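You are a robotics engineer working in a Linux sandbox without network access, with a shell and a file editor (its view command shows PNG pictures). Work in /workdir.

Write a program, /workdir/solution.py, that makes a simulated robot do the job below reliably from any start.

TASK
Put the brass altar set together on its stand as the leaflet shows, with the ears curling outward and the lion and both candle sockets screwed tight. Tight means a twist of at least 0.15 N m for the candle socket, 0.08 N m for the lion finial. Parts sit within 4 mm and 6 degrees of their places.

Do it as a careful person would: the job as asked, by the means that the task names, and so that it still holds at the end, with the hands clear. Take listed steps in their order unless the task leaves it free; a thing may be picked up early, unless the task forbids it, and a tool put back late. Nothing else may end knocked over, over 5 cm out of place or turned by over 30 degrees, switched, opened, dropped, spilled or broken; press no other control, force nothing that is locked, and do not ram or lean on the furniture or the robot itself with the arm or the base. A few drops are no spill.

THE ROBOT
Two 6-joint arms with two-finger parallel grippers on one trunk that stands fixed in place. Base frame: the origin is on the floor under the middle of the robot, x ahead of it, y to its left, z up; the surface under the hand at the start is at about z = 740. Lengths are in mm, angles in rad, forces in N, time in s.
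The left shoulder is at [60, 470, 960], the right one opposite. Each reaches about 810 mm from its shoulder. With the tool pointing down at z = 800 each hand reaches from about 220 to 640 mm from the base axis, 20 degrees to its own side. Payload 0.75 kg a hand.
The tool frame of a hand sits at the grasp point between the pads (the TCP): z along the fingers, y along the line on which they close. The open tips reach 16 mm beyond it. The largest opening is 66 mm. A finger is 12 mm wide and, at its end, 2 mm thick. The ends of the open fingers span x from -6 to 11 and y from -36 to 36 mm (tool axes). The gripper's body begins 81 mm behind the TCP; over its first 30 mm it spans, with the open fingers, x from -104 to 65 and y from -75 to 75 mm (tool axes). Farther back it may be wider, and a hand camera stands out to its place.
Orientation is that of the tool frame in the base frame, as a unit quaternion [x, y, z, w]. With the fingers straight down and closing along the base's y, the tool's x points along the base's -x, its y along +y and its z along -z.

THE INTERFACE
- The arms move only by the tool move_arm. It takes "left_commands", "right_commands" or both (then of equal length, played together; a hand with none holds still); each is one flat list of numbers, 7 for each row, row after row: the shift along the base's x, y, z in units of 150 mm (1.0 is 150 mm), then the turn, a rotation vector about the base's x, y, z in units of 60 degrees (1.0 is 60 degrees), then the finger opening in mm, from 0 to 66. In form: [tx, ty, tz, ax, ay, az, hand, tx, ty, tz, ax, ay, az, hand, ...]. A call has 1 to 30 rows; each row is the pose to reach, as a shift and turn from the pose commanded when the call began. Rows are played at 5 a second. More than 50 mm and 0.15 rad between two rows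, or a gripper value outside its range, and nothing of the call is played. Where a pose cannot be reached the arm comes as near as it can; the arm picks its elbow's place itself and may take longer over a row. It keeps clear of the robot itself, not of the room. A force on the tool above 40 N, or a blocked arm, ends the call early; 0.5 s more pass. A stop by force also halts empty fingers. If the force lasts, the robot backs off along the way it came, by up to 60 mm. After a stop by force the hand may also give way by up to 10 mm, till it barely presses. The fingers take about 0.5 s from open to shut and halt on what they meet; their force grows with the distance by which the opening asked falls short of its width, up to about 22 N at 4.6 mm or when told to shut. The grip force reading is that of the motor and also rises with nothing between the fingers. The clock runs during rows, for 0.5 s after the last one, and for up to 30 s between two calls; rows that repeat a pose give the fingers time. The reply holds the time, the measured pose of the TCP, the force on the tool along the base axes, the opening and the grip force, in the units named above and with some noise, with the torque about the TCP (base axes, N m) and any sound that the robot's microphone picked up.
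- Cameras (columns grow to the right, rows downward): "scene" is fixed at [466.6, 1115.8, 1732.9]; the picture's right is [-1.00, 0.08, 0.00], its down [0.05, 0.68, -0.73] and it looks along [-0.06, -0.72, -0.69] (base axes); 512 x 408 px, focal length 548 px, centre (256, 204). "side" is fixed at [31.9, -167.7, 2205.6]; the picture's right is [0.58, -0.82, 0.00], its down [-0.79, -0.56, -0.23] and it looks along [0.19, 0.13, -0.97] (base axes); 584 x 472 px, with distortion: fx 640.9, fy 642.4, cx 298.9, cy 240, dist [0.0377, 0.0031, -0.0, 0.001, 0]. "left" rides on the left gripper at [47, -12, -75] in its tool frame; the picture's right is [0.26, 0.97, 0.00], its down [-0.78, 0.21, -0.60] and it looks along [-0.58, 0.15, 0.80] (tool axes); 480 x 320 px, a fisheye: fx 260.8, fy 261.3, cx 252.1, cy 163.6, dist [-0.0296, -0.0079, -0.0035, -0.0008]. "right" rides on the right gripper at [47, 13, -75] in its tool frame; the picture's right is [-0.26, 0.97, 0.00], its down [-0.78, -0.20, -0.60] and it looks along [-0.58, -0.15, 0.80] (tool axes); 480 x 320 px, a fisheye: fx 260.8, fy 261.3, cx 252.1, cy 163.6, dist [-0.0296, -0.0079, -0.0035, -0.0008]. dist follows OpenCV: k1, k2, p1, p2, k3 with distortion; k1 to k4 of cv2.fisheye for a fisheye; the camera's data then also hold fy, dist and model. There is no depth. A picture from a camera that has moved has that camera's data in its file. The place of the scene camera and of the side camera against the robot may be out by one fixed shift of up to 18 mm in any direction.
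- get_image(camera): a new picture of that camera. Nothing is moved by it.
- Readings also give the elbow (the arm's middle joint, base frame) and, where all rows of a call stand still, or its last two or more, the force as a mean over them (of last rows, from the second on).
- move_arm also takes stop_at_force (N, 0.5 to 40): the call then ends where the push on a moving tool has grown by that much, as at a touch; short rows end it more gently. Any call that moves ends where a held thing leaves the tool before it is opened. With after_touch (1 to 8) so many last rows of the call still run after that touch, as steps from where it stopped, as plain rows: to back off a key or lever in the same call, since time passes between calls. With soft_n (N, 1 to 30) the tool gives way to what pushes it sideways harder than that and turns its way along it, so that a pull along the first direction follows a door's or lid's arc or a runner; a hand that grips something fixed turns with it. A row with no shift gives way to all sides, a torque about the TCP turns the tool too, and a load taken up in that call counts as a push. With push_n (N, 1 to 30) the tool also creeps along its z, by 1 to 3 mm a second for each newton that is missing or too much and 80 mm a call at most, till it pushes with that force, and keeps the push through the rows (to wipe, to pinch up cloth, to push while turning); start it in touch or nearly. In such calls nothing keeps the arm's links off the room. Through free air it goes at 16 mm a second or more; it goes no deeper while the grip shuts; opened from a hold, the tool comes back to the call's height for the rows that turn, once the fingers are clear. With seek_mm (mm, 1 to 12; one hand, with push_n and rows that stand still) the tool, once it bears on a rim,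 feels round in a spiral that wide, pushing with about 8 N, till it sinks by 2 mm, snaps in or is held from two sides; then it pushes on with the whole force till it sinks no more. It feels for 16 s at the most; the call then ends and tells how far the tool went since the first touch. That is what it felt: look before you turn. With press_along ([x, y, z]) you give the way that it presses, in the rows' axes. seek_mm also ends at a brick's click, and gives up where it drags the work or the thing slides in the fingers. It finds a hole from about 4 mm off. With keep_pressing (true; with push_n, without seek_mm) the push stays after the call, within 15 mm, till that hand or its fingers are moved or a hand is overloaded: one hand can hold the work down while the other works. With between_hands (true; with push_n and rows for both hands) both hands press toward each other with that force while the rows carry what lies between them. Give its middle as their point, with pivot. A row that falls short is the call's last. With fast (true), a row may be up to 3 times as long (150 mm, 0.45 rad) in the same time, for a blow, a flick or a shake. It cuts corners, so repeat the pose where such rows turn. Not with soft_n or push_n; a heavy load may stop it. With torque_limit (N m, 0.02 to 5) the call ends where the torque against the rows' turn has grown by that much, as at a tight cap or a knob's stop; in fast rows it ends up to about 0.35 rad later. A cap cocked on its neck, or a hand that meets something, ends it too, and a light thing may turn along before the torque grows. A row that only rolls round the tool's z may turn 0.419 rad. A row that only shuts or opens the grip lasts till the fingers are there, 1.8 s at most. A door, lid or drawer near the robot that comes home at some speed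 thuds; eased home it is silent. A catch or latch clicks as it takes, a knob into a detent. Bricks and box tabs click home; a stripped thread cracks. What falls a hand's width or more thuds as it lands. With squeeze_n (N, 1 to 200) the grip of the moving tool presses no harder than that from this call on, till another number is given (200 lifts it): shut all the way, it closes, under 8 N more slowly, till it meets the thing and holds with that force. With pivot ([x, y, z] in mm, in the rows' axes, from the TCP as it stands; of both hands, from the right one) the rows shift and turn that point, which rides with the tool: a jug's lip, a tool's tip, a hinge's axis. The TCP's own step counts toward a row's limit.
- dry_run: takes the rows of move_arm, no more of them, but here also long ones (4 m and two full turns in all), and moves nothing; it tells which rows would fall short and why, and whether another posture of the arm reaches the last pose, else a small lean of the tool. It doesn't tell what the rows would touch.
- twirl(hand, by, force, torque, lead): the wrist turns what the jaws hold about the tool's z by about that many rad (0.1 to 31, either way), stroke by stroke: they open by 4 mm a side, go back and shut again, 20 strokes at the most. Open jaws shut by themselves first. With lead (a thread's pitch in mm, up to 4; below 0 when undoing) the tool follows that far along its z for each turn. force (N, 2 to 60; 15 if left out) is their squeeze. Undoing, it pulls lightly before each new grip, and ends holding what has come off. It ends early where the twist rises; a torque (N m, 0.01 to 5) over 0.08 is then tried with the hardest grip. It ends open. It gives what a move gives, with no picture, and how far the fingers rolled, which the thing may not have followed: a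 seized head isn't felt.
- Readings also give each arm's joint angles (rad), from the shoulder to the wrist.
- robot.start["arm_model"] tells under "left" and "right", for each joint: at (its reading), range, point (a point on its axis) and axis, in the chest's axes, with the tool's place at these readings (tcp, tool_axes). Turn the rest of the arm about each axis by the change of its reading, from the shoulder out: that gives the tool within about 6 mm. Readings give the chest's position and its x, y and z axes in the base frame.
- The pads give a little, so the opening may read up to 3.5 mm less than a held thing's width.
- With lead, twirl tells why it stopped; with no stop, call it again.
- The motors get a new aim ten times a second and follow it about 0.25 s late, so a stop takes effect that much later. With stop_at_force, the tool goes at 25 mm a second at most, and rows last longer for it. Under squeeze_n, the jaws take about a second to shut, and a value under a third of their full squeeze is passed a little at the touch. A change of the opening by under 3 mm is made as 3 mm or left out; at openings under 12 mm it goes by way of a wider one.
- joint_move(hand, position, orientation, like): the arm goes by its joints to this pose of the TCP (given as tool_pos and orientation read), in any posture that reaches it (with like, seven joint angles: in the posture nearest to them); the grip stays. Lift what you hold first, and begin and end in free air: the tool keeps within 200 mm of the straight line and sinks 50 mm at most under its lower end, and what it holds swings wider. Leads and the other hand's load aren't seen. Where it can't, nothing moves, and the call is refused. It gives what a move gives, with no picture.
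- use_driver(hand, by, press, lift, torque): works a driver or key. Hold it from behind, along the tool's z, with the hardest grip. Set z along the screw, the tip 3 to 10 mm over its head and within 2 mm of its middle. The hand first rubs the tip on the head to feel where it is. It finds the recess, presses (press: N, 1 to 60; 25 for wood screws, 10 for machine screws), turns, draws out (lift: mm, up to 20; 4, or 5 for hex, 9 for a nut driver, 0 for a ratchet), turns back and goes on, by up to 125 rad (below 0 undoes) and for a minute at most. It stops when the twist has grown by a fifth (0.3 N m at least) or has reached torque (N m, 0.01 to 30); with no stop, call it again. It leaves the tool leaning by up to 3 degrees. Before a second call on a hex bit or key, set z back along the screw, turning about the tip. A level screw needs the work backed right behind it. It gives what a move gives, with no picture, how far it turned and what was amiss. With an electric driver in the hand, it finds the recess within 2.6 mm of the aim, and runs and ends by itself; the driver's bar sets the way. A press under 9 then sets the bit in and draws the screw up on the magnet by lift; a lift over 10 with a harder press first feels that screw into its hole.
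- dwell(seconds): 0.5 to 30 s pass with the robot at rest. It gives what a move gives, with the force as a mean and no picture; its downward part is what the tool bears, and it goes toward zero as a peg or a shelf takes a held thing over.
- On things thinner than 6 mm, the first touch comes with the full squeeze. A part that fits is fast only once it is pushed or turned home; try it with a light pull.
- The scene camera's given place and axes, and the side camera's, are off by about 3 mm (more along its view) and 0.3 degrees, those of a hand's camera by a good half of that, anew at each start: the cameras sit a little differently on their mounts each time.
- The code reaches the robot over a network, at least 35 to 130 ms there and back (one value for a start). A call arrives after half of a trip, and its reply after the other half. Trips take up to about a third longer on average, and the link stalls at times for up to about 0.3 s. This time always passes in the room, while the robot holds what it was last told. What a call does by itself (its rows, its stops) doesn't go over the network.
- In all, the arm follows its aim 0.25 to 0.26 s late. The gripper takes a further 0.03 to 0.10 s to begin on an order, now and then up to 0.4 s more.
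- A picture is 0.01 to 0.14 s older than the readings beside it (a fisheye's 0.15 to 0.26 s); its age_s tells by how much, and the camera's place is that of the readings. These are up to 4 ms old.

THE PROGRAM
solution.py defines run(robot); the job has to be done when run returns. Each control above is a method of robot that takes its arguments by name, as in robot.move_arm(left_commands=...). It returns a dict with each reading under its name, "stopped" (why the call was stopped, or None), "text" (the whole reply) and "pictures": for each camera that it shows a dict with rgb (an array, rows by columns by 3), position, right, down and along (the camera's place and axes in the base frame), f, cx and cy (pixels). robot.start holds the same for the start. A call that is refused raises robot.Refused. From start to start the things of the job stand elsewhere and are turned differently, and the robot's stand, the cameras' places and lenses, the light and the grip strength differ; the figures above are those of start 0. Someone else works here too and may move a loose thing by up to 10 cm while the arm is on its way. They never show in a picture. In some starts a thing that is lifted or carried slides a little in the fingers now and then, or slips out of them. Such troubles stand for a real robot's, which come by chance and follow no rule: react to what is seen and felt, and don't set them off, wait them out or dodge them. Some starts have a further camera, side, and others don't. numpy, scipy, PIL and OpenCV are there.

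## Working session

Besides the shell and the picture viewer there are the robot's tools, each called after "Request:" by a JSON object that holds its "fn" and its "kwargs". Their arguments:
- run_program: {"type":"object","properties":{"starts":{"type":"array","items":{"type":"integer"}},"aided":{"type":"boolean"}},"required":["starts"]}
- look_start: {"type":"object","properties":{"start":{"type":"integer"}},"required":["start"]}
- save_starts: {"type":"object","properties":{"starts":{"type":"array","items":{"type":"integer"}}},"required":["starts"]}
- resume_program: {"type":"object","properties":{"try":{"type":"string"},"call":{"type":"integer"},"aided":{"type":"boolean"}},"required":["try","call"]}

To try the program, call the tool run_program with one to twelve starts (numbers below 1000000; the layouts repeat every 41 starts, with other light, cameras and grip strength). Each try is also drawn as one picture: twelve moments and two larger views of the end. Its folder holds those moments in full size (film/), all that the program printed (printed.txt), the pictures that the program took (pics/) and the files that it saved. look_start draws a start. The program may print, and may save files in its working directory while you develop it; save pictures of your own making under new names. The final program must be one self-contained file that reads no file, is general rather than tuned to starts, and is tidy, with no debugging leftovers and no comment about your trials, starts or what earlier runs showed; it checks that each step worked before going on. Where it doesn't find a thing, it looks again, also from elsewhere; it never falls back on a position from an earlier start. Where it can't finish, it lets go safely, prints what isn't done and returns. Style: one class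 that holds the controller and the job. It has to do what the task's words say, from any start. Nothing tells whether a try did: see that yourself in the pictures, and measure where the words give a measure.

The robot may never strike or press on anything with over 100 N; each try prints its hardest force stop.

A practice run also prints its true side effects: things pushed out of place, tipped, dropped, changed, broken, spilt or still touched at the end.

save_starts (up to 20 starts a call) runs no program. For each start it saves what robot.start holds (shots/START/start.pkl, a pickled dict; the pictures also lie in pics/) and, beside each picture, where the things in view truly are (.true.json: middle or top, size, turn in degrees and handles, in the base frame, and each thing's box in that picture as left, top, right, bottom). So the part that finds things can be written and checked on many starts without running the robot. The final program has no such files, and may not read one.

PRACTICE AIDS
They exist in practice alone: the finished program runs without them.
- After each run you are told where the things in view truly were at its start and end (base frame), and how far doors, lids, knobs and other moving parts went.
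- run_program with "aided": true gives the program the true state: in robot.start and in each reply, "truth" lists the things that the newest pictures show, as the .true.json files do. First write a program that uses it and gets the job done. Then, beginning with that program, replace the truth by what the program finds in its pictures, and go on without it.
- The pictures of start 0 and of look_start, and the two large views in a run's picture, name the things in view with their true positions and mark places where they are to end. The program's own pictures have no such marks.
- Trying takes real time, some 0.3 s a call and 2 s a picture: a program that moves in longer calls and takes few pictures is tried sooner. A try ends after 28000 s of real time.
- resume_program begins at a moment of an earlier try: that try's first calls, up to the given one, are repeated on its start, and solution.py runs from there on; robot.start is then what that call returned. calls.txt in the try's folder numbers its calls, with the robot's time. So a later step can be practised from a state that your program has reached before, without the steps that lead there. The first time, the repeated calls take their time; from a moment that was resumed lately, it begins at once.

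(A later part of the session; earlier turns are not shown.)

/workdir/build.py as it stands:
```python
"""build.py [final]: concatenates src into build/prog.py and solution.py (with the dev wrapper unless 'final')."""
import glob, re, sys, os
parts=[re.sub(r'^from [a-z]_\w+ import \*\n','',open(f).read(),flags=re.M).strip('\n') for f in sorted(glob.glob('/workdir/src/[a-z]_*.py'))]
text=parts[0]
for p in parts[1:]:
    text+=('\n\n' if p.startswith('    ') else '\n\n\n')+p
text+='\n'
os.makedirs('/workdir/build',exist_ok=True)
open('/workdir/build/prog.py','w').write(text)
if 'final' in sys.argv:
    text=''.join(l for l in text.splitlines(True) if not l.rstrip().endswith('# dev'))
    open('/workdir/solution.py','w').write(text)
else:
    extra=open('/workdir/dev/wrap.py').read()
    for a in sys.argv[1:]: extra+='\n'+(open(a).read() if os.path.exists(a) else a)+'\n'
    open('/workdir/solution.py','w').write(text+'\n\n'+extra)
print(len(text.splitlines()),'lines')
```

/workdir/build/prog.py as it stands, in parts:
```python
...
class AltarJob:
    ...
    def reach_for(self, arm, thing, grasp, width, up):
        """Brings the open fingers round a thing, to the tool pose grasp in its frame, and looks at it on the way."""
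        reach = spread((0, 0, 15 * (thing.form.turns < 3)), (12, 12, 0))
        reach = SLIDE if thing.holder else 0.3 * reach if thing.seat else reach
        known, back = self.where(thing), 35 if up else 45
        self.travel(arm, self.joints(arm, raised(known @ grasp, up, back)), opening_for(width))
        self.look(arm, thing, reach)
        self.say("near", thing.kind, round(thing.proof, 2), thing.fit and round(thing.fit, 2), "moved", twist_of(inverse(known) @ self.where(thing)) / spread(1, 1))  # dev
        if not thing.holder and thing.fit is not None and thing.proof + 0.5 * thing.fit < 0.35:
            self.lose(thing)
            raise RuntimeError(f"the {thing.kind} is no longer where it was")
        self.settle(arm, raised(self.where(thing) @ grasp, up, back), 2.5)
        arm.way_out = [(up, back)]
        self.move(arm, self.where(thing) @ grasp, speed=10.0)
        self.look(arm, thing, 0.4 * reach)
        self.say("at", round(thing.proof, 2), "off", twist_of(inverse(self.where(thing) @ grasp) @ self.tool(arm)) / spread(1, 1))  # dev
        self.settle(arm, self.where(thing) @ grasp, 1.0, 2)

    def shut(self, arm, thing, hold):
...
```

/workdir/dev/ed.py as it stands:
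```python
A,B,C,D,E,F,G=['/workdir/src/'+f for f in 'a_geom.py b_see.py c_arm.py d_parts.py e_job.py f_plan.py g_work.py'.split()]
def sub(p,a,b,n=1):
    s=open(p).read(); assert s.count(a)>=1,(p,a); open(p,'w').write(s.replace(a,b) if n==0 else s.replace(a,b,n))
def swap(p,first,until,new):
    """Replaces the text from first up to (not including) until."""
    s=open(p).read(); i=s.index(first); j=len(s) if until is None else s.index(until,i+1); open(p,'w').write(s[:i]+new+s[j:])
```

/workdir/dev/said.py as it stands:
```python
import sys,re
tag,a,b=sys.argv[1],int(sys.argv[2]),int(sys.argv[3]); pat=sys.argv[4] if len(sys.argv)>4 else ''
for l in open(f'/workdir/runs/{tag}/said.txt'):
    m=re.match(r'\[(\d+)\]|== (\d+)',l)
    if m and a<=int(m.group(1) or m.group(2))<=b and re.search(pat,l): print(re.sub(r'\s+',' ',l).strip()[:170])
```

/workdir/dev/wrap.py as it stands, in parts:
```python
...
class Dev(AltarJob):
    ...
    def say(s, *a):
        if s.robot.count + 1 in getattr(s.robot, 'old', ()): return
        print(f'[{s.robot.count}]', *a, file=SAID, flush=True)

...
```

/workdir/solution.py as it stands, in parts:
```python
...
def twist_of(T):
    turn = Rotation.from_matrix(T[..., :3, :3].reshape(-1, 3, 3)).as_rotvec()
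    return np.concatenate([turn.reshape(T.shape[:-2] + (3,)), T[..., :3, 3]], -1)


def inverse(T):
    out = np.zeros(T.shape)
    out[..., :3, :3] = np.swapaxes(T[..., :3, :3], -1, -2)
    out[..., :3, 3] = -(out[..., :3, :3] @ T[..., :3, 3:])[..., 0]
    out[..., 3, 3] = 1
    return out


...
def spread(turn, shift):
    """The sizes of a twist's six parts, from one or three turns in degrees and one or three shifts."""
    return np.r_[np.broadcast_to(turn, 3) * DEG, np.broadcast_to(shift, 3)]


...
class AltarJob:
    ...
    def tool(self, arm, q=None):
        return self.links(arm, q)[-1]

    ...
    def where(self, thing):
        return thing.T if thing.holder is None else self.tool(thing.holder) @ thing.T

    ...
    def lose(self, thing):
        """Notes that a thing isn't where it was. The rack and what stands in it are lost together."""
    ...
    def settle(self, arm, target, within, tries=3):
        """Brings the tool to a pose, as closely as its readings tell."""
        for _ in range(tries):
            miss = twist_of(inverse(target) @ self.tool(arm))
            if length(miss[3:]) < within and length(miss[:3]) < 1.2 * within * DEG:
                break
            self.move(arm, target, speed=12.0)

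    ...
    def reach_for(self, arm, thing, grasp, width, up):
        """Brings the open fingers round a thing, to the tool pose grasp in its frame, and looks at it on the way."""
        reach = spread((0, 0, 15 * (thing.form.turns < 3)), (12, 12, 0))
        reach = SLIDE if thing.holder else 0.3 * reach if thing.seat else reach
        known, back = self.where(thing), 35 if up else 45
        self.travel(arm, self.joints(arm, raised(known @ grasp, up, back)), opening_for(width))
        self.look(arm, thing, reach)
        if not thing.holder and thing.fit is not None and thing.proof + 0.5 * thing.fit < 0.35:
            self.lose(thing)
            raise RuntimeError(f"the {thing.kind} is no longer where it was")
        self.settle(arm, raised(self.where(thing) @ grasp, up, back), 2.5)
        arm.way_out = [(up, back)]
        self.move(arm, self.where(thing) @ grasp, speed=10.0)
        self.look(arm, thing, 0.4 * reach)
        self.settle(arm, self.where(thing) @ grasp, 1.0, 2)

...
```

View /workdir/runs/032_start50/film.png

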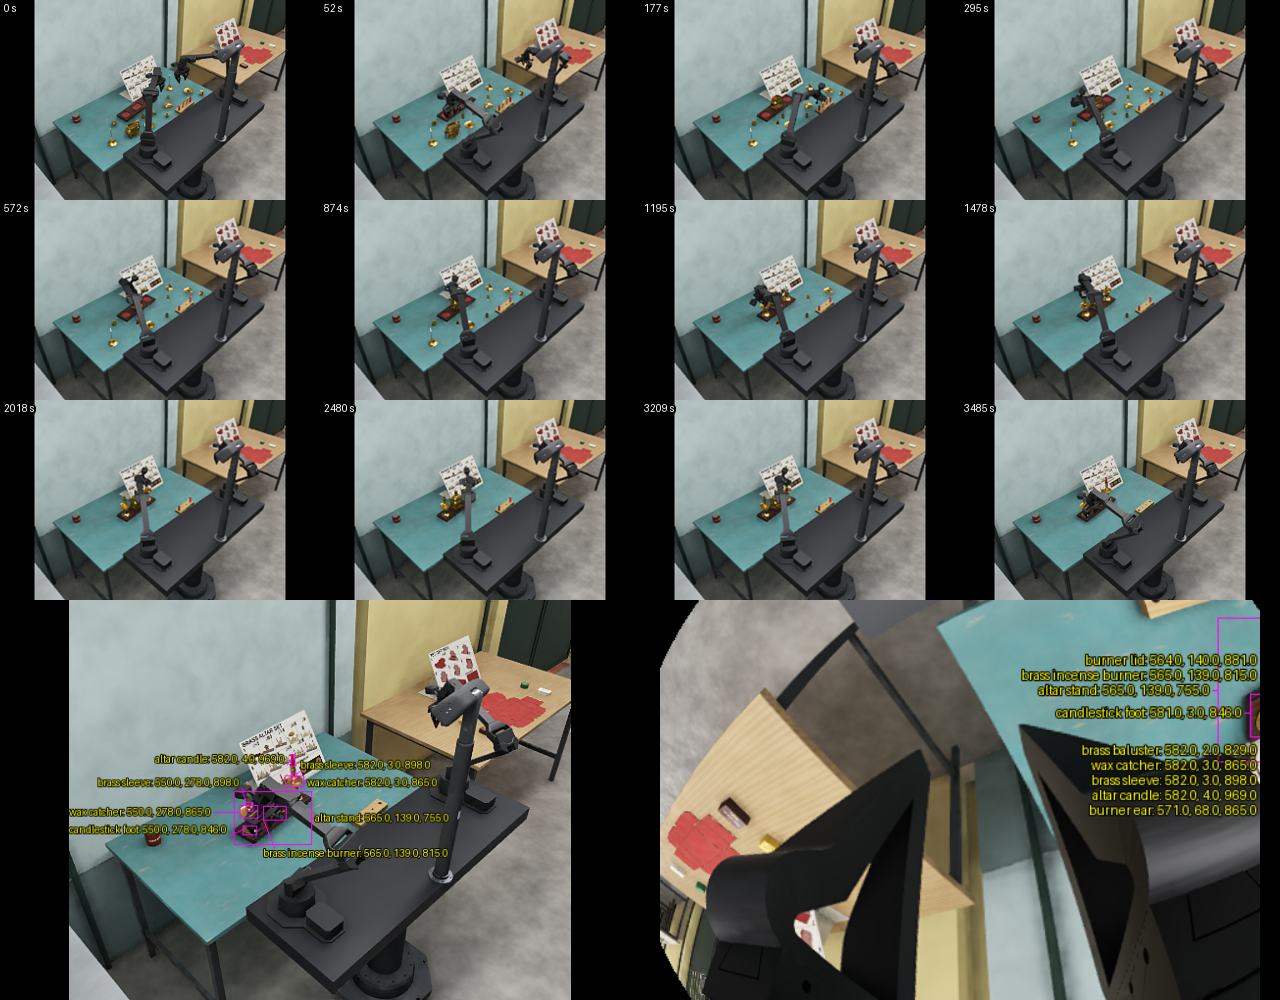

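```bash
cd /workdir; python - <<'E'
import cv2,numpy as np
ims=[]
for s in (50,51,53,57,58,59,78,41,43,44,55,60):
    f=cv2.imread(f'runs/032_start{s}/film.png')
    a=cv2.resize(f[680:900,170:440],None,fx=1.45,fy=1.45,interpolation=cv2.INTER_CUBIC)
    cv2.putText(a,str(s),(5,20),0,.7,(0,255,255),2); ims.append(a)
cv2.imwrite('v/a.png',np.vstack([np.hstack(ims[i:i+4]) for i in (0,4,8)]))
E
awk '{print $2}' runs/032_start50/calls.txt | sed -n '1p;400p;800p;1000p;1200p;1500p;1900p'; awk 'NR>1050 && NR<1130{printf "%s ", substr($4,1,1)}' runs/032_start50/calls.txt
```

```text
3.8
810.7
1632.9
1982.5
2311.3
2786.4
3422.6
m m m g m m m m m m g m m m m m m m m m m m m m m m g m m m g m m g m m m m m m m m m m m m m m m m g m m m m m m m m m m m m m m m m g m m m m m m m m m m m 
```

View /workdir/v/a.png

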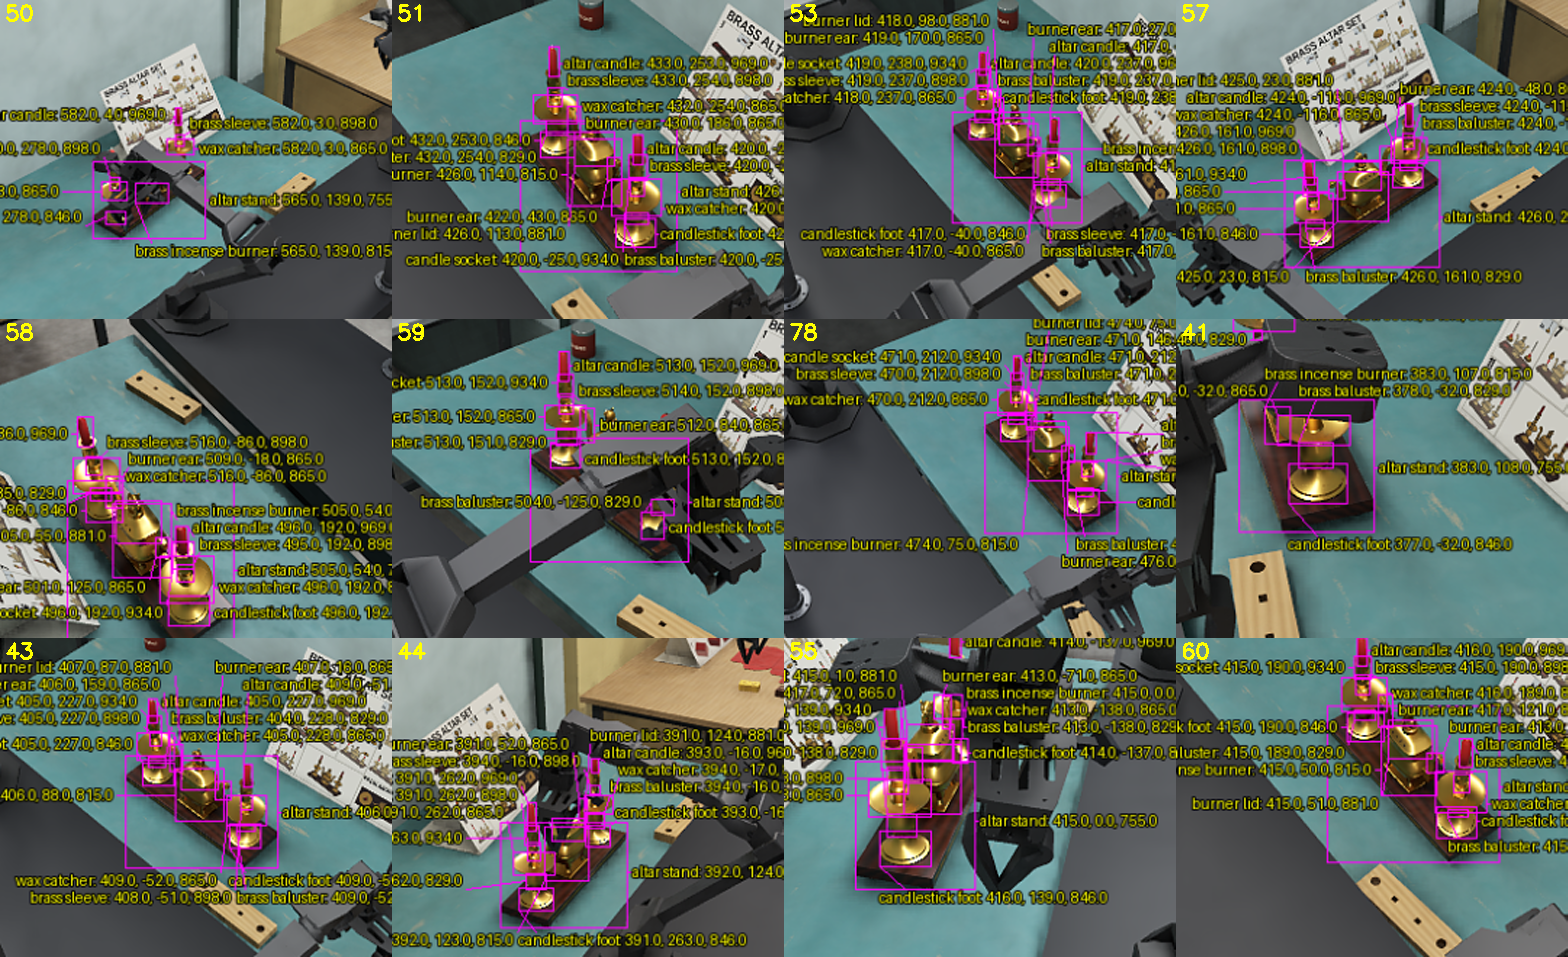

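```bash
cd /workdir; export OMP_NUM_THREADS=1; ls shots | wc -l; ls shots/9 shots/9/pics | head -20; python - <<'E'
import json,glob,numpy as np
rows=[]
for n in range(41):
    for f in sorted(glob.glob(f'shots/{n}/**/*.true.json',recursive=True)):
        d=json.load(open(f)); d=d if isinstance(d,list) else d.get('things',d)
        s=[x for x in d if x['name']=='altar stand']
        if s: break
    c=np.array(s[0]['centre'][:2]); y=np.radians(s[0]['yaw']); u=np.array([np.cos(y),np.sin(y)])
    dist=lambda p: min(np.hypot(p[0]-60,p[1]-sy) for sy in(470,-470))
    rows.append((max(dist(c+138*u),dist(c-138*u)),dist(c),n))
print('socket',[(n,round(a)) for a,b,n in sorted(rows,reverse=True)[:14]])
print('lion',[(n,round(b)) for a,b,n in sorted(rows,key=lambda r:-r[1])[:14]])
E
grep -h "screw " runs/02[56]*/said.txt runs/030*/said.txt | awk '{print $5,$7}' | sort | uniq -c | sort -k2,2n -k3,3n | awk '$2>=35' | tr '\n' ';'
```

```text
44
shots/9:
pics
start.pkl

shots/9/pics:
000_left.json
000_left.png
000_left.true.json
000_right.json
000_right.png
000_right.true.json
000_scene.json
000_scene.png
000_scene.true.json
000_side.json
000_side.png
000_side.true.json
socket [(9, 700), (15, 665), (40, 629), (30, 627), (28, 615), (1, 613), (11, 604), (17, 599), (6, 595), (20, 594), (29, 590), (37, 584), (38, 584), (39, 582)]
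lion [(1, 668), (34, 654), (18, 641), (8, 628), (15, 626), (20, 619), (31, 613), (17, 609), (5, 606), (23, 604), (9, 602), (14, 589), (30, 586), (33, 585)]
      3 35.0 90;      1 35.0 95;      1 35.0 105;      3 35.0 110;      2 35.0 115;      1 35.0 120;      2 35.0 125;      1 35.0 130;      1 35.0 135;      2 45.0 90;      2 45.0 95;      2 45.0 110;
```

```bash
cd /workdir; grep -h -B5 -A6 "missed the" runs/030*/said.txt | cut -c1-150 | head -70; grep -c . runs/030*/said.txt | head -3; grep -h SETBACK runs/02[56]*/said.txt runs/030*/said.txt | sed 's/^\[[0-9]*\] //' | sort | uniq -c | sort -rn
```

```text
== 827 t=1542 cpu=135 catcher
[827] leg catcher right cost 0.07 pitch 15.0 width 23 
[830] near catcher 1.15 0.82 moved [ 0.01 -0.   -0.   -0.08 -0.12 -0.  ]
[832] at -0.02 off [ 0.07  0.14 -0.23  1.78  1.04 -0.47]
[835] gap 0.0 of 23 moved [-2.13 -1.92  0.14]
[835] SETBACK the fingers missed the catcher
== 837 t=1561 cpu=136 catcher
[837] leg catcher left cost 0.08 pitch 15.0 width 23 
[840] near catcher 1.13 0.83 moved [-0.   -0.01  0.   -0.1  -0.13  0.01]
[842] at 0.85 off [-0.04 -0.15 -0.08 -0.13 -0.52 -1.8 ]
[845] gap 22.6 of 23 moved [-0.2   0.04  0.38]
[847] held 0.91 in hand [-0.32 -1.37 -0.12 -0.2   1.12 -0.33] gap 22.6
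runs/030_start42/said.txt:49
runs/030_start45/said.txt:411
runs/030_start46/said.txt:459
     35 SETBACK no hand can bring the lion to its place
     17 SETBACK the foot isn't to be seen
     12 SETBACK no hand can bring the burner to its place
      6 SETBACK the fingers missed the lion
      5 SETBACK the left hand was stopped short
      3 SETBACK the sleeve slipped out of the fingers
      3 SETBACK the lion is no longer where it was
      2 SETBACK the right hand was stopped short
      2 SETBACK the lion slipped out of the fingers
      2 SETBACK the lid is no longer where it was
      2 SETBACK the fingers missed the baluster
      2 SETBACK the baluster is no longer where it was
      1 SETBACK the socket is no longer where it was
      1 SETBACK the sleeve is no longer where it was
      1 SETBACK the lid slipped out of the fingers
      1 SETBACK the left arm has no free way
      1 SETBACK the foot slipped out of the fingers
      1 SETBACK the fingers missed the sleeve
      1 SETBACK the fingers missed the catcher
      1 SETBACK the ear doesn't go in
      1 SETBACK the catcher slipped out of the fingers
      1 SETBACK the catcher is no longer where it was
      1 SETBACK the burner is no longer where it was
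      1 SETBACK the baluster slipped out of the fingers
```

```bash
cd /workdir; cat runs/02[56]*/said.txt runs/03[01]*/said.txt | awk '/\] near /{kind=$3; near=$4; fit=$5} /\] at /{at=$3; w=1; next} w&&/\] gap /{if(at<0.2) print kind, "near",near,fit,"at",at,"gap",$3,"of",$5; w=0}' | sort -k6,6n | head -50; cat runs/02[56]*/said.txt runs/03[01]*/said.txt | grep -c "\] at "
```

```text
baluster near 1.16 0.84 at -0.02 gap 0.0 of 25
catcher near 1.15 0.82 at -0.02 gap 0.0 of 23
sleeve near 1.09 0.91 at -0.01 gap 0.0 of 23
baluster near 1.25 0.85 at 0.0 gap 0.0 of 25
lion near 0.2 0.35 at 0.11 gap 0.0 of 37
lion near 0.67 0.73 at 0.11 gap 27.9 of 27.6
lion near 0.2 0.37 at 0.12 gap 27.0 of 26
lion near 0.28 0.59 at 0.13 gap 27.0 of 26
ear near 0.65 0.65 at 0.16 gap 7.2 of 7.5
ear near 0.52 0.52 at 0.17 gap 7.3 of 7.5
815
```

```bash
cd /workdir/dev; export OMP_NUM_THREADS=1; python - <<'E'
from ed import *
sub(G,'''        if not thing.holder and thing.fit is not None and thing.proof + 0.5 * thing.fit < 0.35:
            self.lose(thing)
            raise RuntimeError(f"the {thing.kind} is no longer where it was")
''','''        self.check_place(thing, 0.35)
''')
sub(G,'''        self.say("at", round(thing.proof, 2), "off", twist_of(inverse(self.where(thing) @ grasp) @ self.tool(arm)) / spread(1, 1))  # dev
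        self.settle(arm, self.where(thing) @ grasp, 1.0, 2)
''','''        self.say("at", round(thing.proof, 2), thing.fit and round(thing.fit, 2), "off", twist_of(inverse(self.where(thing) @ grasp) @ self.tool(arm)) / spread(1, 1))  # dev
        self.check_place(thing, 0.1)
        self.settle(arm, self.where(thing) @ grasp, 1.0, 2)

    def check_place(self, thing, least):
        """Checks that the last picture has shown a thing at its place, by its edges and its colour."""
        if not thing.holder and thing.fit is not None and thing.proof + 0.5 * thing.fit < least:
            self.lose(thing)
            raise RuntimeError(f"the {thing.kind} is no longer where it was")
''')
E
cd ..; python build.py "WALL=9000"
```

```text
2238 lines
```

Request:
{"fn": "run_program", "kwargs": {"starts": [50,91,132,97,81,71,83,116], "aided": true}}

```text
start 50: the program ran to its end; ended at 2528 s after 1319 calls; force stops 0; side effects: none; picture: runs/033_start50/film.png
truly, at the start (base frame, mm): altar stand middle [564.0, 140.0, 755.0], turned -83.0 degrees; candlestick foot middle [382.0, 547.0, 822.0], turned -84.0 degrees; brass baluster middle [541.0, 411.0, 763.0], turned 63.0 degrees; wax catcher middle [326.0, 212.0, 753.0], turned 87.0 degrees; brass sleeve middle [410.0, 266.0, 760.0], turned -153.0 degrees; altar candle middle [273.0, -89.0, 781.0], turned -86.0 degrees; candlestick foot middle [576.0, -287.0, 822.0], turned -134.0 degrees; brass baluster middle [295.0, -426.0, 763.0], turned -88.0 degrees; wax catcher middle [415.0, -380.0, 753.0], turned 166.0 degrees; brass sleeve middle [470.0, -159.0, 760.0], turned -142.0 degrees; altar candle middle [283.0, -249.0, 781.0], turned -86.0 degrees; brass incense burner middle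 [343.0, 376.0, 791.0], turned -100.0 degrees; burner ear middle [277.0, -148.0, 787.0], turned -86.0 degrees; burner ear middle [281.0, -204.0, 787.0], turned -86.0 degrees; burner lid middle [396.0, -83.0, 761.0], turned -112.0 degrees; candle socket middle [439.0, 182.0, 756.0], turned -52.0 degrees
truly, at the end (base frame, mm): altar stand middle [564.0, 140.0, 755.0], turned -84.0 degrees; candlestick foot middle [548.0, 278.0, 846.0], turned -80.0 degrees; brass baluster middle [549.0, 278.0, 829.0], turned 115.0 degrees; wax catcher middle [549.0, 277.0, 865.0], turned 120.0 degrees; brass sleeve middle [549.0, 278.0, 898.0], turned -93.0 degrees; altar candle middle [548.0, 278.0, 969.0], turned -39.0 degrees; candlestick foot middle [581.0, 3.0, 846.0], turned 79.0 degrees; brass baluster middle [581.0, 4.0, 829.0], turned -81.0 degrees; wax catcher middle [581.0, 3.0, 865.0], turned 64.0 degrees; brass sleeve middle [581.0, 3.0, 898.0], turned 115.0 degrees; altar candle middle [581.0, 3.0, 970.0], turned 157.0 degrees; brass incense burner middle [563.0, 140.0, 815.0], turned -84.0 degrees; burner ear middle [571.0, 69.0, 865.0], turned -84.0 degrees; burner ear middle [556.0, 212.0, 865.0], turned 96.0 degrees; burner lid middle [563.0, 141.0, 881.0], turned -87.0 degrees; candle socket middle [548.0, 278.0, 934.0], turned -5.0 degrees
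The lion went down 6.01 turns and took 0.37 N m.
The socket went down 4.00 turns and took 0.19 N m.
The socket went down 3.95 turns and took 0.23 N m.
The altar set is together.
wall 4730 in calls 4521

start 91: the program ran to its end; ended at 2498 s after 1283 calls; force stops 0; side effects: none; picture: runs/033_start91/film.png
truly, at the start (base frame, mm): altar stand middle [564.0, 140.0, 755.0], turned -83.0 degrees; candlestick foot middle [382.0, 547.0, 822.0], turned -84.0 degrees; brass baluster middle [541.0, 411.0, 763.0], turned 63.0 degrees; wax catcher middle [326.0, 212.0, 753.0], turned 87.0 degrees; brass sleeve middle [410.0, 266.0, 760.0], turned -153.0 degrees; altar candle middle [273.0, -89.0, 781.0], turned -86.0 degrees; candlestick foot middle [576.0, -287.0, 822.0], turned -134.0 degrees; brass baluster middle [295.0, -426.0, 763.0], turned -88.0 degrees; wax catcher middle [415.0, -380.0, 753.0], turned 166.0 degrees; brass sleeve middle [470.0, -159.0, 760.0], turned -142.0 degrees; altar candle middle [283.0, -249.0, 781.0], turned -86.0 degrees; brass incense burner middle [343.0, 376.0, 791.0], turned -100.0 degrees; burner ear middle [277.0, -148.0, 787.0], turned -86.0 degrees; burner ear middle [281.0, -204.0, 787.0], turned -86.0 degrees; burner lid middle [396.0, -83.0, 761.0], turned -112.0 degrees; candle socket middle [439.0, 182.0, 756.0], turned -52.0 degrees
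truly, at the end (base frame, mm): altar stand middle [564.0, 140.0, 755.0], turned -84.0 degrees; candlestick foot middle [550.0, 278.0, 846.0], turned 123.0 degrees; brass baluster middle [550.0, 278.0, 829.0], turned -26.0 degrees; wax catcher middle [550.0, 277.0, 865.0], turned -37.0 degrees; brass sleeve middle [549.0, 277.0, 898.0], turned 21.0 degrees; altar candle middle [550.0, 277.0, 969.0], turned -38.0 degrees; candlestick foot middle [581.0, 3.0, 846.0], turned -12.0 degrees; brass baluster middle [581.0, 4.0, 829.0], turned -172.0 degrees; wax catcher middle [582.0, 4.0, 865.0], turned -17.0 degrees; brass sleeve middle [582.0, 3.0, 898.0], turned -173.0 degrees; altar candle middle [581.0, 3.0, 969.0], turned 158.0 degrees; brass incense burner middle [563.0, 140.0, 815.0], turned -84.0 degrees; burner ear middle [571.0, 69.0, 865.0], turned -84.0 degrees; burner ear middle [556.0, 211.0, 865.0], turned 96.0 degrees; burner lid middle [563.0, 141.0, 881.0], turned -86.0 degrees; candle socket middle [550.0, 278.0, 934.0], turned -162.0 degrees
The lion went down 6.01 turns and took 0.34 N m.
Setback: the sleeve is no longer where it was.
The socket went down 4.00 turns and took 0.28 N m.
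Setback: the socket doesn't get tight.
The socket went down 3.94 turns and took 0.17 N m.
The altar set is together.
wall 4512 in calls 4299

start 132: the program ran to its end; ended at 1288 s after 670 calls; force stops 0; side effects: none; picture: runs/033_start132/film.png
truly, at the start (base frame, mm): altar stand middle [564.0, 140.0, 755.0], turned -83.0 degrees; candlestick foot middle [382.0, 547.0, 822.0], turned -84.0 degrees; brass baluster middle [541.0, 411.0, 763.0], turned 63.0 degrees; wax catcher middle [326.0, 212.0, 753.0], turned 87.0 degrees; brass sleeve middle [410.0, 266.0, 760.0], turned -153.0 degrees; altar candle middle [273.0, -89.0, 781.0], turned -86.0 degrees; candlestick foot middle [576.0, -287.0, 822.0], turned -134.0 degrees; brass baluster middle [295.0, -426.0, 763.0], turned -88.0 degrees; wax catcher middle [415.0, -380.0, 753.0], turned 166.0 degrees; brass sleeve middle [470.0, -159.0, 760.0], turned -142.0 degrees; altar candle middle [283.0, -249.0, 781.0], turned -86.0 degrees; brass incense burner middle [343.0, 376.0, 791.0], turned -100.0 degrees; burner ear middle [277.0, -148.0, 787.0], turned -86.0 degrees; burner ear middle [281.0, -204.0, 787.0], turned -86.0 degrees; burner lid middle [396.0, -83.0, 761.0], turned -112.0 degrees; candle socket middle [439.0, 182.0, 756.0], turned -52.0 degrees
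truly, at the end (base frame, mm): altar stand middle [564.0, 140.0, 755.0], turned -84.0 degrees; candlestick foot middle [549.0, 276.0, 846.0], turned -123.0 degrees; brass baluster middle [541.0, 411.0, 763.0], turned 63.0 degrees; wax catcher middle [326.0, 212.0, 753.0], turned 87.0 degrees; brass sleeve middle [410.0, 266.0, 760.0], turned -153.0 degrees; altar candle middle [273.0, -90.0, 781.0], turned -87.0 degrees; candlestick foot middle [411.0, -40.0, 822.0], turned -136.0 degrees; brass baluster middle [295.0, -426.0, 763.0], turned -88.0 degrees; wax catcher middle [415.0, -380.0, 753.0], turned 166.0 degrees; brass sleeve middle [470.0, -159.0, 760.0], turned -142.0 degrees; altar candle middle [283.0, -250.0, 781.0], turned -86.0 degrees; brass incense burner middle [564.0, 139.0, 815.0], turned -85.0 degrees; burner ear middle [570.0, 68.0, 865.0], turned -85.0 degrees; burner ear middle [558.0, 211.0, 865.0], turned 95.0 degrees; burner lid middle [564.0, 138.0, 881.0], turned -88.0 degrees; candle socket middle [439.0, 182.0, 756.0], turned -52.0 degrees
The lion went down 6.01 turns and took 0.52 N m.
Setback: the right hand was stopped short.
Setback: the right hand was stopped short.
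Setback: the right hand was stopped short.
Setback: the right hand was stopped short.
Setback: the right hand was stopped short.
Setback: the right hand was stopped short.
Setback: the right hand was stopped short.
Setback: the right hand was stopped short.
Setback: the right hand was stopped short.
Setback: the right hand was stopped short.
Setback: the right hand was stopped short.
Setback: the right hand was stopped short.
Setback: the right hand was stopped short.
Setback: the right hand was stopped short.
Setback: the right hand was stopped short.
Setback: the right hand was stopped short.
Setback: the right hand was stopped short.
Setback: the right hand was stopped short.
Setback: the right hand was stopped short.
Not done: foot, baluster, baluster, catcher, catcher, sleeve, sleeve, socket, socket, candle, candle.
wall 1848 in calls 1656

start 97: the program ran to its end; ended at 2539 s after 1294 calls; force stops 0; side effects: none; picture: runs/033_start97/film.png
truly, at the start (base frame, mm): altar stand middle [565.0, 100.0, 755.0], turned -90.0 degrees; candlestick foot middle [714.0, 146.0, 822.0], turned 5.0 degrees; brass baluster middle [390.0, 437.0, 763.0], turned -12.0 degrees; wax catcher middle [522.0, 416.0, 753.0], turned -14.0 degrees; brass sleeve middle [384.0, 319.0, 760.0], turned 161.0 degrees; altar candle middle [400.0, -111.0, 781.0], turned -94.0 degrees; candlestick foot middle [689.0, -29.0, 822.0], turned 70.0 degrees; brass baluster middle [654.0, -156.0, 763.0], turned 67.0 degrees; wax catcher middle [676.0, -338.0, 753.0], turned 73.0 degrees; brass sleeve middle [422.0, 107.0, 760.0], turned 21.0 degrees; altar candle middle [388.0, -271.0, 781.0], turned -94.0 degrees; brass incense burner middle [672.0, 455.0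, 791.0], turned -90.0 degrees; burner ear middle [395.0, -170.0, 787.0], turned -94.0 degrees; burner ear middle [391.0, -226.0, 787.0], turned -94.0 degrees; burner lid middle [568.0, -181.0, 761.0], turned -63.0 degrees; candle socket middle [452.0, -28.0, 756.0], turned 113.0 degrees
truly, at the end (base frame, mm): altar stand middle [565.0, 100.0, 755.0], turned -90.0 degrees; candlestick foot middle [565.0, 237.0, 846.0], turned -90.0 degrees; brass baluster middle [565.0, 236.0, 829.0], turned 16.0 degrees; wax catcher middle [565.0, 237.0, 865.0], turned -96.0 degrees; brass sleeve middle [565.0, 237.0, 898.0], turned -128.0 degrees; altar candle middle [565.0, 237.0, 969.0], turned -61.0 degrees; candlestick foot middle [565.0, -37.0, 846.0], turned -81.0 degrees; brass baluster middle [564.0, -37.0, 829.0], turned -132.0 degrees; wax catcher middle [564.0, -37.0, 865.0], turned -135.0 degrees; brass sleeve middle [564.0, -37.0, 898.0], turned 167.0 degrees; altar candle middle [565.0, -37.0, 969.0], turned 180.0 degrees; brass incense burner middle [566.0, 100.0, 815.0], turned 89.0 degrees; burner ear middle [565.0, 28.0, 865.0], turned -91.0 degrees; burner ear middle [567.0, 171.0, 865.0], turned 89.0 degrees; burner lid middle [566.0, 100.0, 881.0], turned -93.0 degrees; candle socket middle [565.0, -37.0, 934.0], turned -45.0 degrees
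Setback: the lion slipped out of the fingers.
The lion went down 6.01 turns and took 0.44 N m.
Setback: the catcher slipped out of the fingers.
Setback: the sleeve is no longer where it was.
The socket went down 4.00 turns and took 0.29 N m.
Setback: the right hand was stopped short.
The socket went down 4.00 turns and took 0.33 N m.
The altar set is together.
wall 4290 in calls 4055

start 81: the program ran to its end; ended at 2304 s after 1041 calls; force stops 0; side effects: none; picture: runs/033_start81/film.png
truly, at the start (base frame, mm): altar stand middle [508.0, 174.0, 755.0], turned -87.0 degrees; candlestick foot middle [649.0, 99.0, 822.0], turned 42.0 degrees; brass baluster middle [653.0, 243.0, 763.0], turned 142.0 degrees; wax catcher middle [426.0, 437.0, 753.0], turned -73.0 degrees; brass sleeve middle [376.0, 166.0, 760.0], turned -115.0 degrees; altar candle middle [407.0, -112.0, 781.0], turned -90.0 degrees; candlestick foot middle [663.0, -20.0, 822.0], turned 51.0 degrees; brass baluster middle [338.0, -397.0, 763.0], turned 54.0 degrees; wax catcher middle [692.0, -312.0, 753.0], turned 18.0 degrees; brass sleeve middle [580.0, -78.0, 760.0], turned -94.0 degrees; altar candle middle [406.0, -272.0, 781.0], turned -90.0 degrees; brass incense burner middle [668.0, 456.0, 791.0], turned -92.0 degrees; burner ear middle [407.0, -171.0, 787.0], turned -90.0 degrees; burner ear middle [406.0, -227.0, 787.0], turned -90.0 degrees; burner lid middle [487.0, -84.0, 761.0], turned 83.0 degrees; candle socket middle [431.0, 547.0, 756.0], turned -110.0 degrees
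truly, at the end (base frame, mm): altar stand middle [509.0, 174.0, 755.0], turned -87.0 degrees; candlestick foot middle [502.0, 312.0, 846.0], turned -59.0 degrees; brass baluster middle [502.0, 311.0, 829.0], turned 48.0 degrees; wax catcher middle [502.0, 311.0, 865.0], turned 146.0 degrees; brass sleeve middle [501.0, 312.0, 898.0], turned 173.0 degrees; altar candle middle [502.0, 312.0, 969.0], turned -57.0 degrees; candlestick foot middle [518.0, 37.0, 846.0], turned -150.0 degrees; brass baluster middle [517.0, 37.0, 829.0], turned 128.0 degrees; wax catcher middle [518.0, 37.0, 865.0], turned 158.0 degrees; brass sleeve middle [518.0, 37.0, 898.0], turned 18.0 degrees; altar candle middle [518.0, 36.0, 969.0], turned -176.0 degrees; brass incense burner middle [509.0, 174.0, 815.0], turned -88.0 degrees; burner ear middle [507.0, 245.0, 865.0], turned 92.0 degrees; burner ear middle [511.0, 102.0, 865.0], turned -88.0 degrees; burner lid middle [509.0, 173.0, 881.0], turned 89.0 degrees; candle socket middle [502.0, 312.0, 934.0], turned 100.0 degrees
Setback: the left hand was stopped short.
The lion went down 6.01 turns and took 0.55 N m.
Setback: the baluster is no longer where it was.
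The socket went down 4.00 turns and took 0.29 N m.
The socket went down 4.00 turns and took 0.25 N m.
The altar set is together.
wall 3895 in calls 3663

start 71: the program ran to its end; ended at 2266 s after 1165 calls; force stops 0; side effects: none; picture: runs/033_start71/film.png
truly, at the start (base frame, mm): altar stand middle [515.0, 100.0, 755.0], turned -90.0 degrees; candlestick foot middle [367.0, 372.0, 822.0], turned 81.0 degrees; brass baluster middle [475.0, 425.0, 763.0], turned -2.0 degrees; wax catcher middle [364.0, 103.0, 753.0], turned -132.0 degrees; brass sleeve middle [344.0, 203.0, 760.0], turned 167.0 degrees; altar candle middle [334.0, -178.0, 781.0], turned -86.0 degrees; candlestick foot middle [616.0, -157.0, 822.0], turned -144.0 degrees; brass baluster middle [546.0, -253.0, 763.0], turned -103.0 degrees; wax catcher middle [544.0, -398.0, 753.0], turned 164.0 degrees; brass sleeve middle [641.0, 197.0, 760.0], turned 130.0 degrees; altar candle middle [345.0, -338.0, 781.0], turned -86.0 degrees; brass incense burner middle [639.0, 343.0, 791.0], turned 78.0 degrees; burner ear middle [338.0, -237.0, 787.0], turned -86.0 degrees; burner ear middle [341.0, -293.0, 787.0], turned -86.0 degrees; burner lid middle [506.0, -164.0, 761.0], turned -96.0 degrees; candle socket middle [421.0, 8.0, 756.0], turned 77.0 degrees
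truly, at the end (base frame, mm): altar stand middle [515.0, 100.0, 755.0], turned -90.0 degrees; candlestick foot middle [515.0, 239.0, 846.0], turned -132.0 degrees; brass baluster middle [515.0, 238.0, 829.0], turned -121.0 degrees; wax catcher middle [515.0, 238.0, 865.0], turned 76.0 degrees; brass sleeve middle [515.0, 238.0, 898.0], turned 5.0 degrees; altar candle middle [516.0, 239.0, 970.0], turned -16.0 degrees; candlestick foot middle [514.0, -40.0, 846.0], turned 54.0 degrees; brass baluster middle [514.0, -40.0, 829.0], turned 144.0 degrees; wax catcher middle [514.0, -40.0, 865.0], turned 66.0 degrees; brass sleeve middle [514.0, -40.0, 898.0], turned -48.0 degrees; altar candle middle [514.0, -40.0, 969.0], turned 52.0 degrees; brass incense burner middle [514.0, 101.0, 815.0], turned -90.0 degrees; burner ear middle [515.0, 172.0, 865.0], turned 90.0 degrees; burner ear middle [514.0, 29.0, 865.0], turned -90.0 degrees; burner lid middle [514.0, 102.0, 881.0], turned -93.0 degrees; candle socket middle [514.0, -40.0, 934.0], turned -98.0 degrees
The lion went down 6.00 turns and took 0.28 N m.
The socket went down 4.00 turns and took 0.30 N m.
The socket went down 3.98 turns and took 0.24 N m.
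The altar set is together.
wall 4016 in calls 3780

start 83: the program ran to its end; ended at 2312 s after 1190 calls; force stops 0; side effects: none; picture: runs/033_start83/film.png
truly, at the start (base frame, mm): altar stand middle [558.0, 25.0, 755.0], turned -90.0 degrees; candlestick foot middle [553.0, 356.0, 822.0], turned 122.0 degrees; brass baluster middle [783.0, 369.0, 763.0], turned 18.0 degrees; wax catcher middle [406.0, 424.0, 753.0], turned -49.0 degrees; brass sleeve middle [471.0, 193.0, 760.0], turned 179.0 degrees; altar candle middle [412.0, -246.0, 781.0], turned -98.0 degrees; candlestick foot middle [720.0, -70.0, 822.0], turned 2.0 degrees; brass baluster middle [590.0, -485.0, 763.0], turned -171.0 degrees; wax catcher middle [598.0, -294.0, 753.0], turned -83.0 degrees; brass sleeve middle [376.0, 181.0, 760.0], turned 62.0 degrees; altar candle middle [391.0, -405.0, 781.0], turned -98.0 degrees; brass incense burner middle [716.0, 132.0, 791.0], turned 19.0 degrees; burner ear middle [404.0, -305.0, 787.0], turned -98.0 degrees; burner ear middle [397.0, -361.0, 787.0], turned -98.0 degrees; burner lid middle [710.0, -362.0, 761.0], turned 136.0 degrees; candle socket middle [427.0, 267.0, 756.0], turned -153.0 degrees
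truly, at the end (base frame, mm): altar stand middle [558.0, 25.0, 755.0], turned -90.0 degrees; candlestick foot middle [561.0, 164.0, 846.0], turned -21.0 degrees; brass baluster middle [560.0, 164.0, 829.0], turned 162.0 degrees; wax catcher middle [560.0, 164.0, 865.0], turned 106.0 degrees; brass sleeve middle [560.0, 164.0, 898.0], turned -1.0 degrees; altar candle middle [557.0, -111.0, 969.0], turned -15.0 degrees; candlestick foot middle [557.0, -111.0, 846.0], turned -99.0 degrees; brass baluster middle [557.0, -112.0, 829.0], turned 148.0 degrees; wax catcher middle [557.0, -112.0, 865.0], turned -139.0 degrees; brass sleeve middle [557.0, -112.0, 898.0], turned -85.0 degrees; altar candle middle [561.0, 164.0, 969.0], turned -45.0 degrees; brass incense burner middle [558.0, 26.0, 815.0], turned -92.0 degrees; burner ear middle [561.0, 97.0, 865.0], turned 88.0 degrees; burner ear middle [556.0, -46.0, 865.0], turned -92.0 degrees; burner lid middle [558.0, 26.0, 881.0], turned 85.0 degrees; candle socket middle [561.0, 164.0, 934.0], turned 88.0 degrees
The lion went down 6.02 turns and took 0.54 N m.
The socket went down 4.00 turns and took 0.27 N m.
The socket went down 3.97 turns and took 0.26 N m.
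The altar set is together.
wall 4009 in calls 3790

start 116: the program ran to its end; ended at 2380 s after 1199 calls; force stops 0; side effects: none; picture: runs/033_start116/film.png
truly, at the start (base frame, mm): altar stand middle [515.0, 0.0, 755.0], turned -90.0 degrees; candlestick foot middle [428.0, 374.0, 822.0], turned -17.0 degrees; brass baluster middle [630.0, 153.0, 763.0], turned 170.0 degrees; wax catcher middle [354.0, 147.0, 753.0], turned -119.0 degrees; brass sleeve middle [633.0, 217.0, 760.0], turned -61.0 degrees; altar candle middle [337.0, -215.0, 781.0], turned -94.0 degrees; candlestick foot middle [579.0, -272.0, 822.0], turned -95.0 degrees; brass baluster middle [655.0, -395.0, 763.0], turned -2.0 degrees; wax catcher middle [514.0, -472.0, 753.0], turned 149.0 degrees; brass sleeve middle [612.0, -184.0, 760.0], turned 120.0 degrees; altar candle middle [325.0, -374.0, 781.0], turned -94.0 degrees; brass incense burner middle [569.0, 349.0, 791.0], turned -140.0 degrees; burner ear middle [333.0, -274.0, 787.0], turned -94.0 degrees; burner ear middle [328.0, -330.0, 787.0], turned -94.0 degrees; burner lid middle [471.0, -317.0, 761.0], turned 167.0 degrees; candle socket middle [411.0, 239.0, 756.0], turned 111.0 degrees
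truly, at the end (base frame, mm): altar stand middle [515.0, 0.0, 755.0], turned -90.0 degrees; candlestick foot middle [514.0, 137.0, 846.0], turned 139.0 degrees; brass baluster middle [514.0, 138.0, 829.0], turned -3.0 degrees; wax catcher middle [514.0, 138.0, 865.0], turned 58.0 degrees; brass sleeve middle [514.0, 138.0, 898.0], turned 139.0 degrees; altar candle middle [514.0, 137.0, 969.0], turned -104.0 degrees; candlestick foot middle [514.0, -139.0, 846.0], turned 166.0 degrees; brass baluster middle [515.0, -139.0, 829.0], turned -90.0 degrees; wax catcher middle [514.0, -139.0, 865.0], turned 64.0 degrees; brass sleeve middle [514.0, -139.0, 898.0], turned -99.0 degrees; altar candle middle [514.0, -139.0, 969.0], turned -30.0 degrees; brass incense burner middle [515.0, 0.0, 815.0], turned 89.0 degrees; burner ear middle [516.0, 72.0, 865.0], turned 89.0 degrees; burner ear middle [513.0, -71.0, 865.0], turned -91.0 degrees; burner lid middle [515.0, 1.0, 881.0], turned -94.0 degrees; candle socket middle [514.0, 137.0, 934.0], turned -114.0 degrees
The lion went down 6.01 turns and took 0.32 N m.
The socket went down 4.00 turns and took 0.19 N m.
The socket went down 4.00 turns and took 0.29 N m.
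The altar set is together.
wall 4378 in calls 4168
```

```bash
cd /workdir/dev; export OMP_NUM_THREADS=1; grep -n "foot" ../runs/033_start132/said.txt | head -3; python said.py 033_start132 560 700 | cut -c1-170 | head -70; cat thr3.py
```

```text
244:== 521 t=1025 cpu=84 foot
245:[521] leg foot left cost 0.03 pitch 15.0 width 6 
246:[523] near foot 0.63 0.84 moved [-0.02 -0.    0.    0.28  0.3   0.01]
[561] SETBACK the right hand was stopped short
== 562 t=1108 cpu=92 foot
[562] leg foot right cost 0.23 pitch 46.0 width 6
[565] SETBACK the right hand was stopped short
== 566 t=1115 cpu=93 foot
[566] leg foot right cost 0.24 pitch 46.0 width 6
[569] SETBACK the right hand was stopped short
== 570 t=1122 cpu=93 foot
[570] leg foot right cost 0.23 pitch 46.0 width 6
[572] shifted foot -0.1 0.47 [ 0.35 11.68 -0.86 0.28 0.04 -0.02]
[573] SETBACK the right hand was stopped short
== 574 t=1132 cpu=94 foot
[574] leg foot right cost 0.48 pitch 57.0 width 6
[577] SETBACK the right hand was stopped short
== 578 t=1140 cpu=95 foot
[578] leg foot right cost 0.5 pitch 59.0 width 6
[581] SETBACK the right hand was stopped short
== 582 t=1146 cpu=95 foot
[582] leg foot right cost 0.53 pitch 61.0 width 6
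[585] SETBACK the right hand was stopped short
== 586 t=1153 cpu=96 foot
[586] leg foot right cost 0.55 pitch 63.0 width 6
[589] SETBACK the right hand was stopped short
== 590 t=1160 cpu=96 foot
[590] leg foot right cost 0.58 pitch 65.0 width 6
[593] SETBACK the right hand was stopped short
== 594 t=1166 cpu=97 foot
[594] leg foot right cost 0.62 pitch 67.0 width 6
[597] SETBACK the right hand was stopped short
== 598 t=1172 cpu=98 foot
[598] leg foot right cost 0.64 pitch 68.0 width 6
[601] SETBACK the right hand was stopped short
== 602 t=1179 cpu=98 foot
[602] leg foot right cost 0.66 pitch 70.0 width 6
[605] SETBACK the right hand was stopped short
== 606 t=1185 cpu=99 foot
[606] leg foot right cost 0.65 pitch 69.0 width 6
[609] SETBACK the right hand was stopped short
== 610 t=1192 cpu=99 foot
[610] leg foot right cost 0.68 pitch 71.0 width 6
[613] SETBACK the right hand was stopped short
== 614 t=1197 cpu=100 foot
[614] leg foot right cost 0.69 pitch 71.0 width 6
[617] SETBACK the right hand was stopped short
== 618 t=1204 cpu=101 foot
[618] leg foot right cost 0.7 pitch 72.0 width 6
[625] view 0.26 0.03 307.0 cos 0.69 changed [-0.17 0.01 0.22]
[627] hover [1.09 0.13 8.73] lean 1.1
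[629] hover [ 3.92 -0.34 7.67] lean 1.0
[631] hover [ 3.2 -0.14 6.95] lean 1.0
[633] hover [0.46 0.21 5.96] lean 1.0
[635] shifted foot 0.25 0.49 [ 0.01 0.1 -0.65 5.95 -0.37 0.75]
[635] lowered off [ 7.42 -0.57 4.84] lean 2.0 press 0.0 F [-1.05 -3.55 14.86] proof 0.49
[637] shifted foot 0.26 0.51 [-0.11 -9.98 0.45 0.13 -0.07 -0.09]
[639] SETBACK the right hand was stopped short
== 640 t=1237 cpu=104 foot
[640] leg foot right cost 0.57 pitch 64.0 width 6
[644] SETBACK the right hand was stopped short
== 645 t=1247 cpu=104 foot
[645] leg foot right cost 0.54 pitch 62.0 width 6
[648] SETBACK the right hand was stopped short
[649] leg foot right cost 3.29 pitch 61.0 width 6 relay
[652] SETBACK the right hand was stopped short
[653] leg foot right cost 3.02 pitch 60.0 width 6 relay
[660] hover [ 0.28 2.21 -1.33] lean 0.3
[662] hover [-2.84 -6.64 -3.02] lean 1.3
[664] hover [-0.47 -1.18 -3.04] lean 0.2
[666] lowered off [-0.17 0.36 -3.27] lean 0.5 press 0.0 F [-4.42 -7.8 3.41] proof 0.3
[669] left off [-1.67 -2.8 0.69 -1.76 -0.04 -3.01] proof 0.49
== 670 t=1288 cpu=108 end
"""True total thread angle of the socket that truth lists."""
from off import *
for tag in sys.argv[1:]:
    calls,seen=log(tag); text=open(folder(tag)+'/said.txt').read()
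    crack=[n for n in calls if re.search('crack',calls[n][2]['text'])]
    said={int(m[1]):[float(x) for x in m.groups()[1:]] for m in re.finditer(r'\[(\d+)\] turned (\S+) (?:of \S+ )?twist (\S+) F (\S+) gap (\S+) z (\S+)',text)}
    screws=[(int(m[1]),m[2]) for m in re.finditer(r'\[(\d+)\] screw \w+ pitch (\S+)',text)]; ends=[int(m[1]) for m in re.finditer(r'\[(\d+)\] tight total',text)]
    for n0,pitch in screws:
        n1=min([e for e in ends if e>n0],default=max(calls)); rows=[]
        for n in range(n0,n1+1):
            if n not in calls: continue
            r=calls[n][2]; tr=r.get('truth') or []
            for so in [t for t in tr if t['name']=='candle socket' and t['centre'][2]>925]:
                f=[t for t in tr if t['name']=='candlestick foot' and length(np.array(t['centre'][:2])-so['centre'][:2])<10]
                if f: rows.append((n,so['yaw']-f[0]['yaw'],f[0]['yaw']))
        if not rows: continue
        rows=np.array(rows); steps=(20-np.diff(rows[:,1]))%360-20; total=np.r_[0,np.cumsum(steps)]
        if total[-1]<500: continue
        spin=-wrap(np.diff(rows[:,2]),360); k=[i for i in range(len(spin)) if total[i+1]>1300 and spin[i]>=2 and steps[i]<=1]
        late=[said[n] for n,t in zip(rows[:,0],total) if n in said and t>1300]; tw=np.array([s[1] for s in late]); F=np.array([s[2] for s in late])
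        m3=lambda v: np.convolve(v,np.ones(3)/3,'valid').max() if len(v)>2 else v.mean()
        print(tag,'pitch',pitch,'total',total[-1],'first spin at',total[k[0]] if k else None,'twist3',round(m3(tw),2),'max',tw.max(),'F3',round(m3(F),1),'crack' if crack else '')
```

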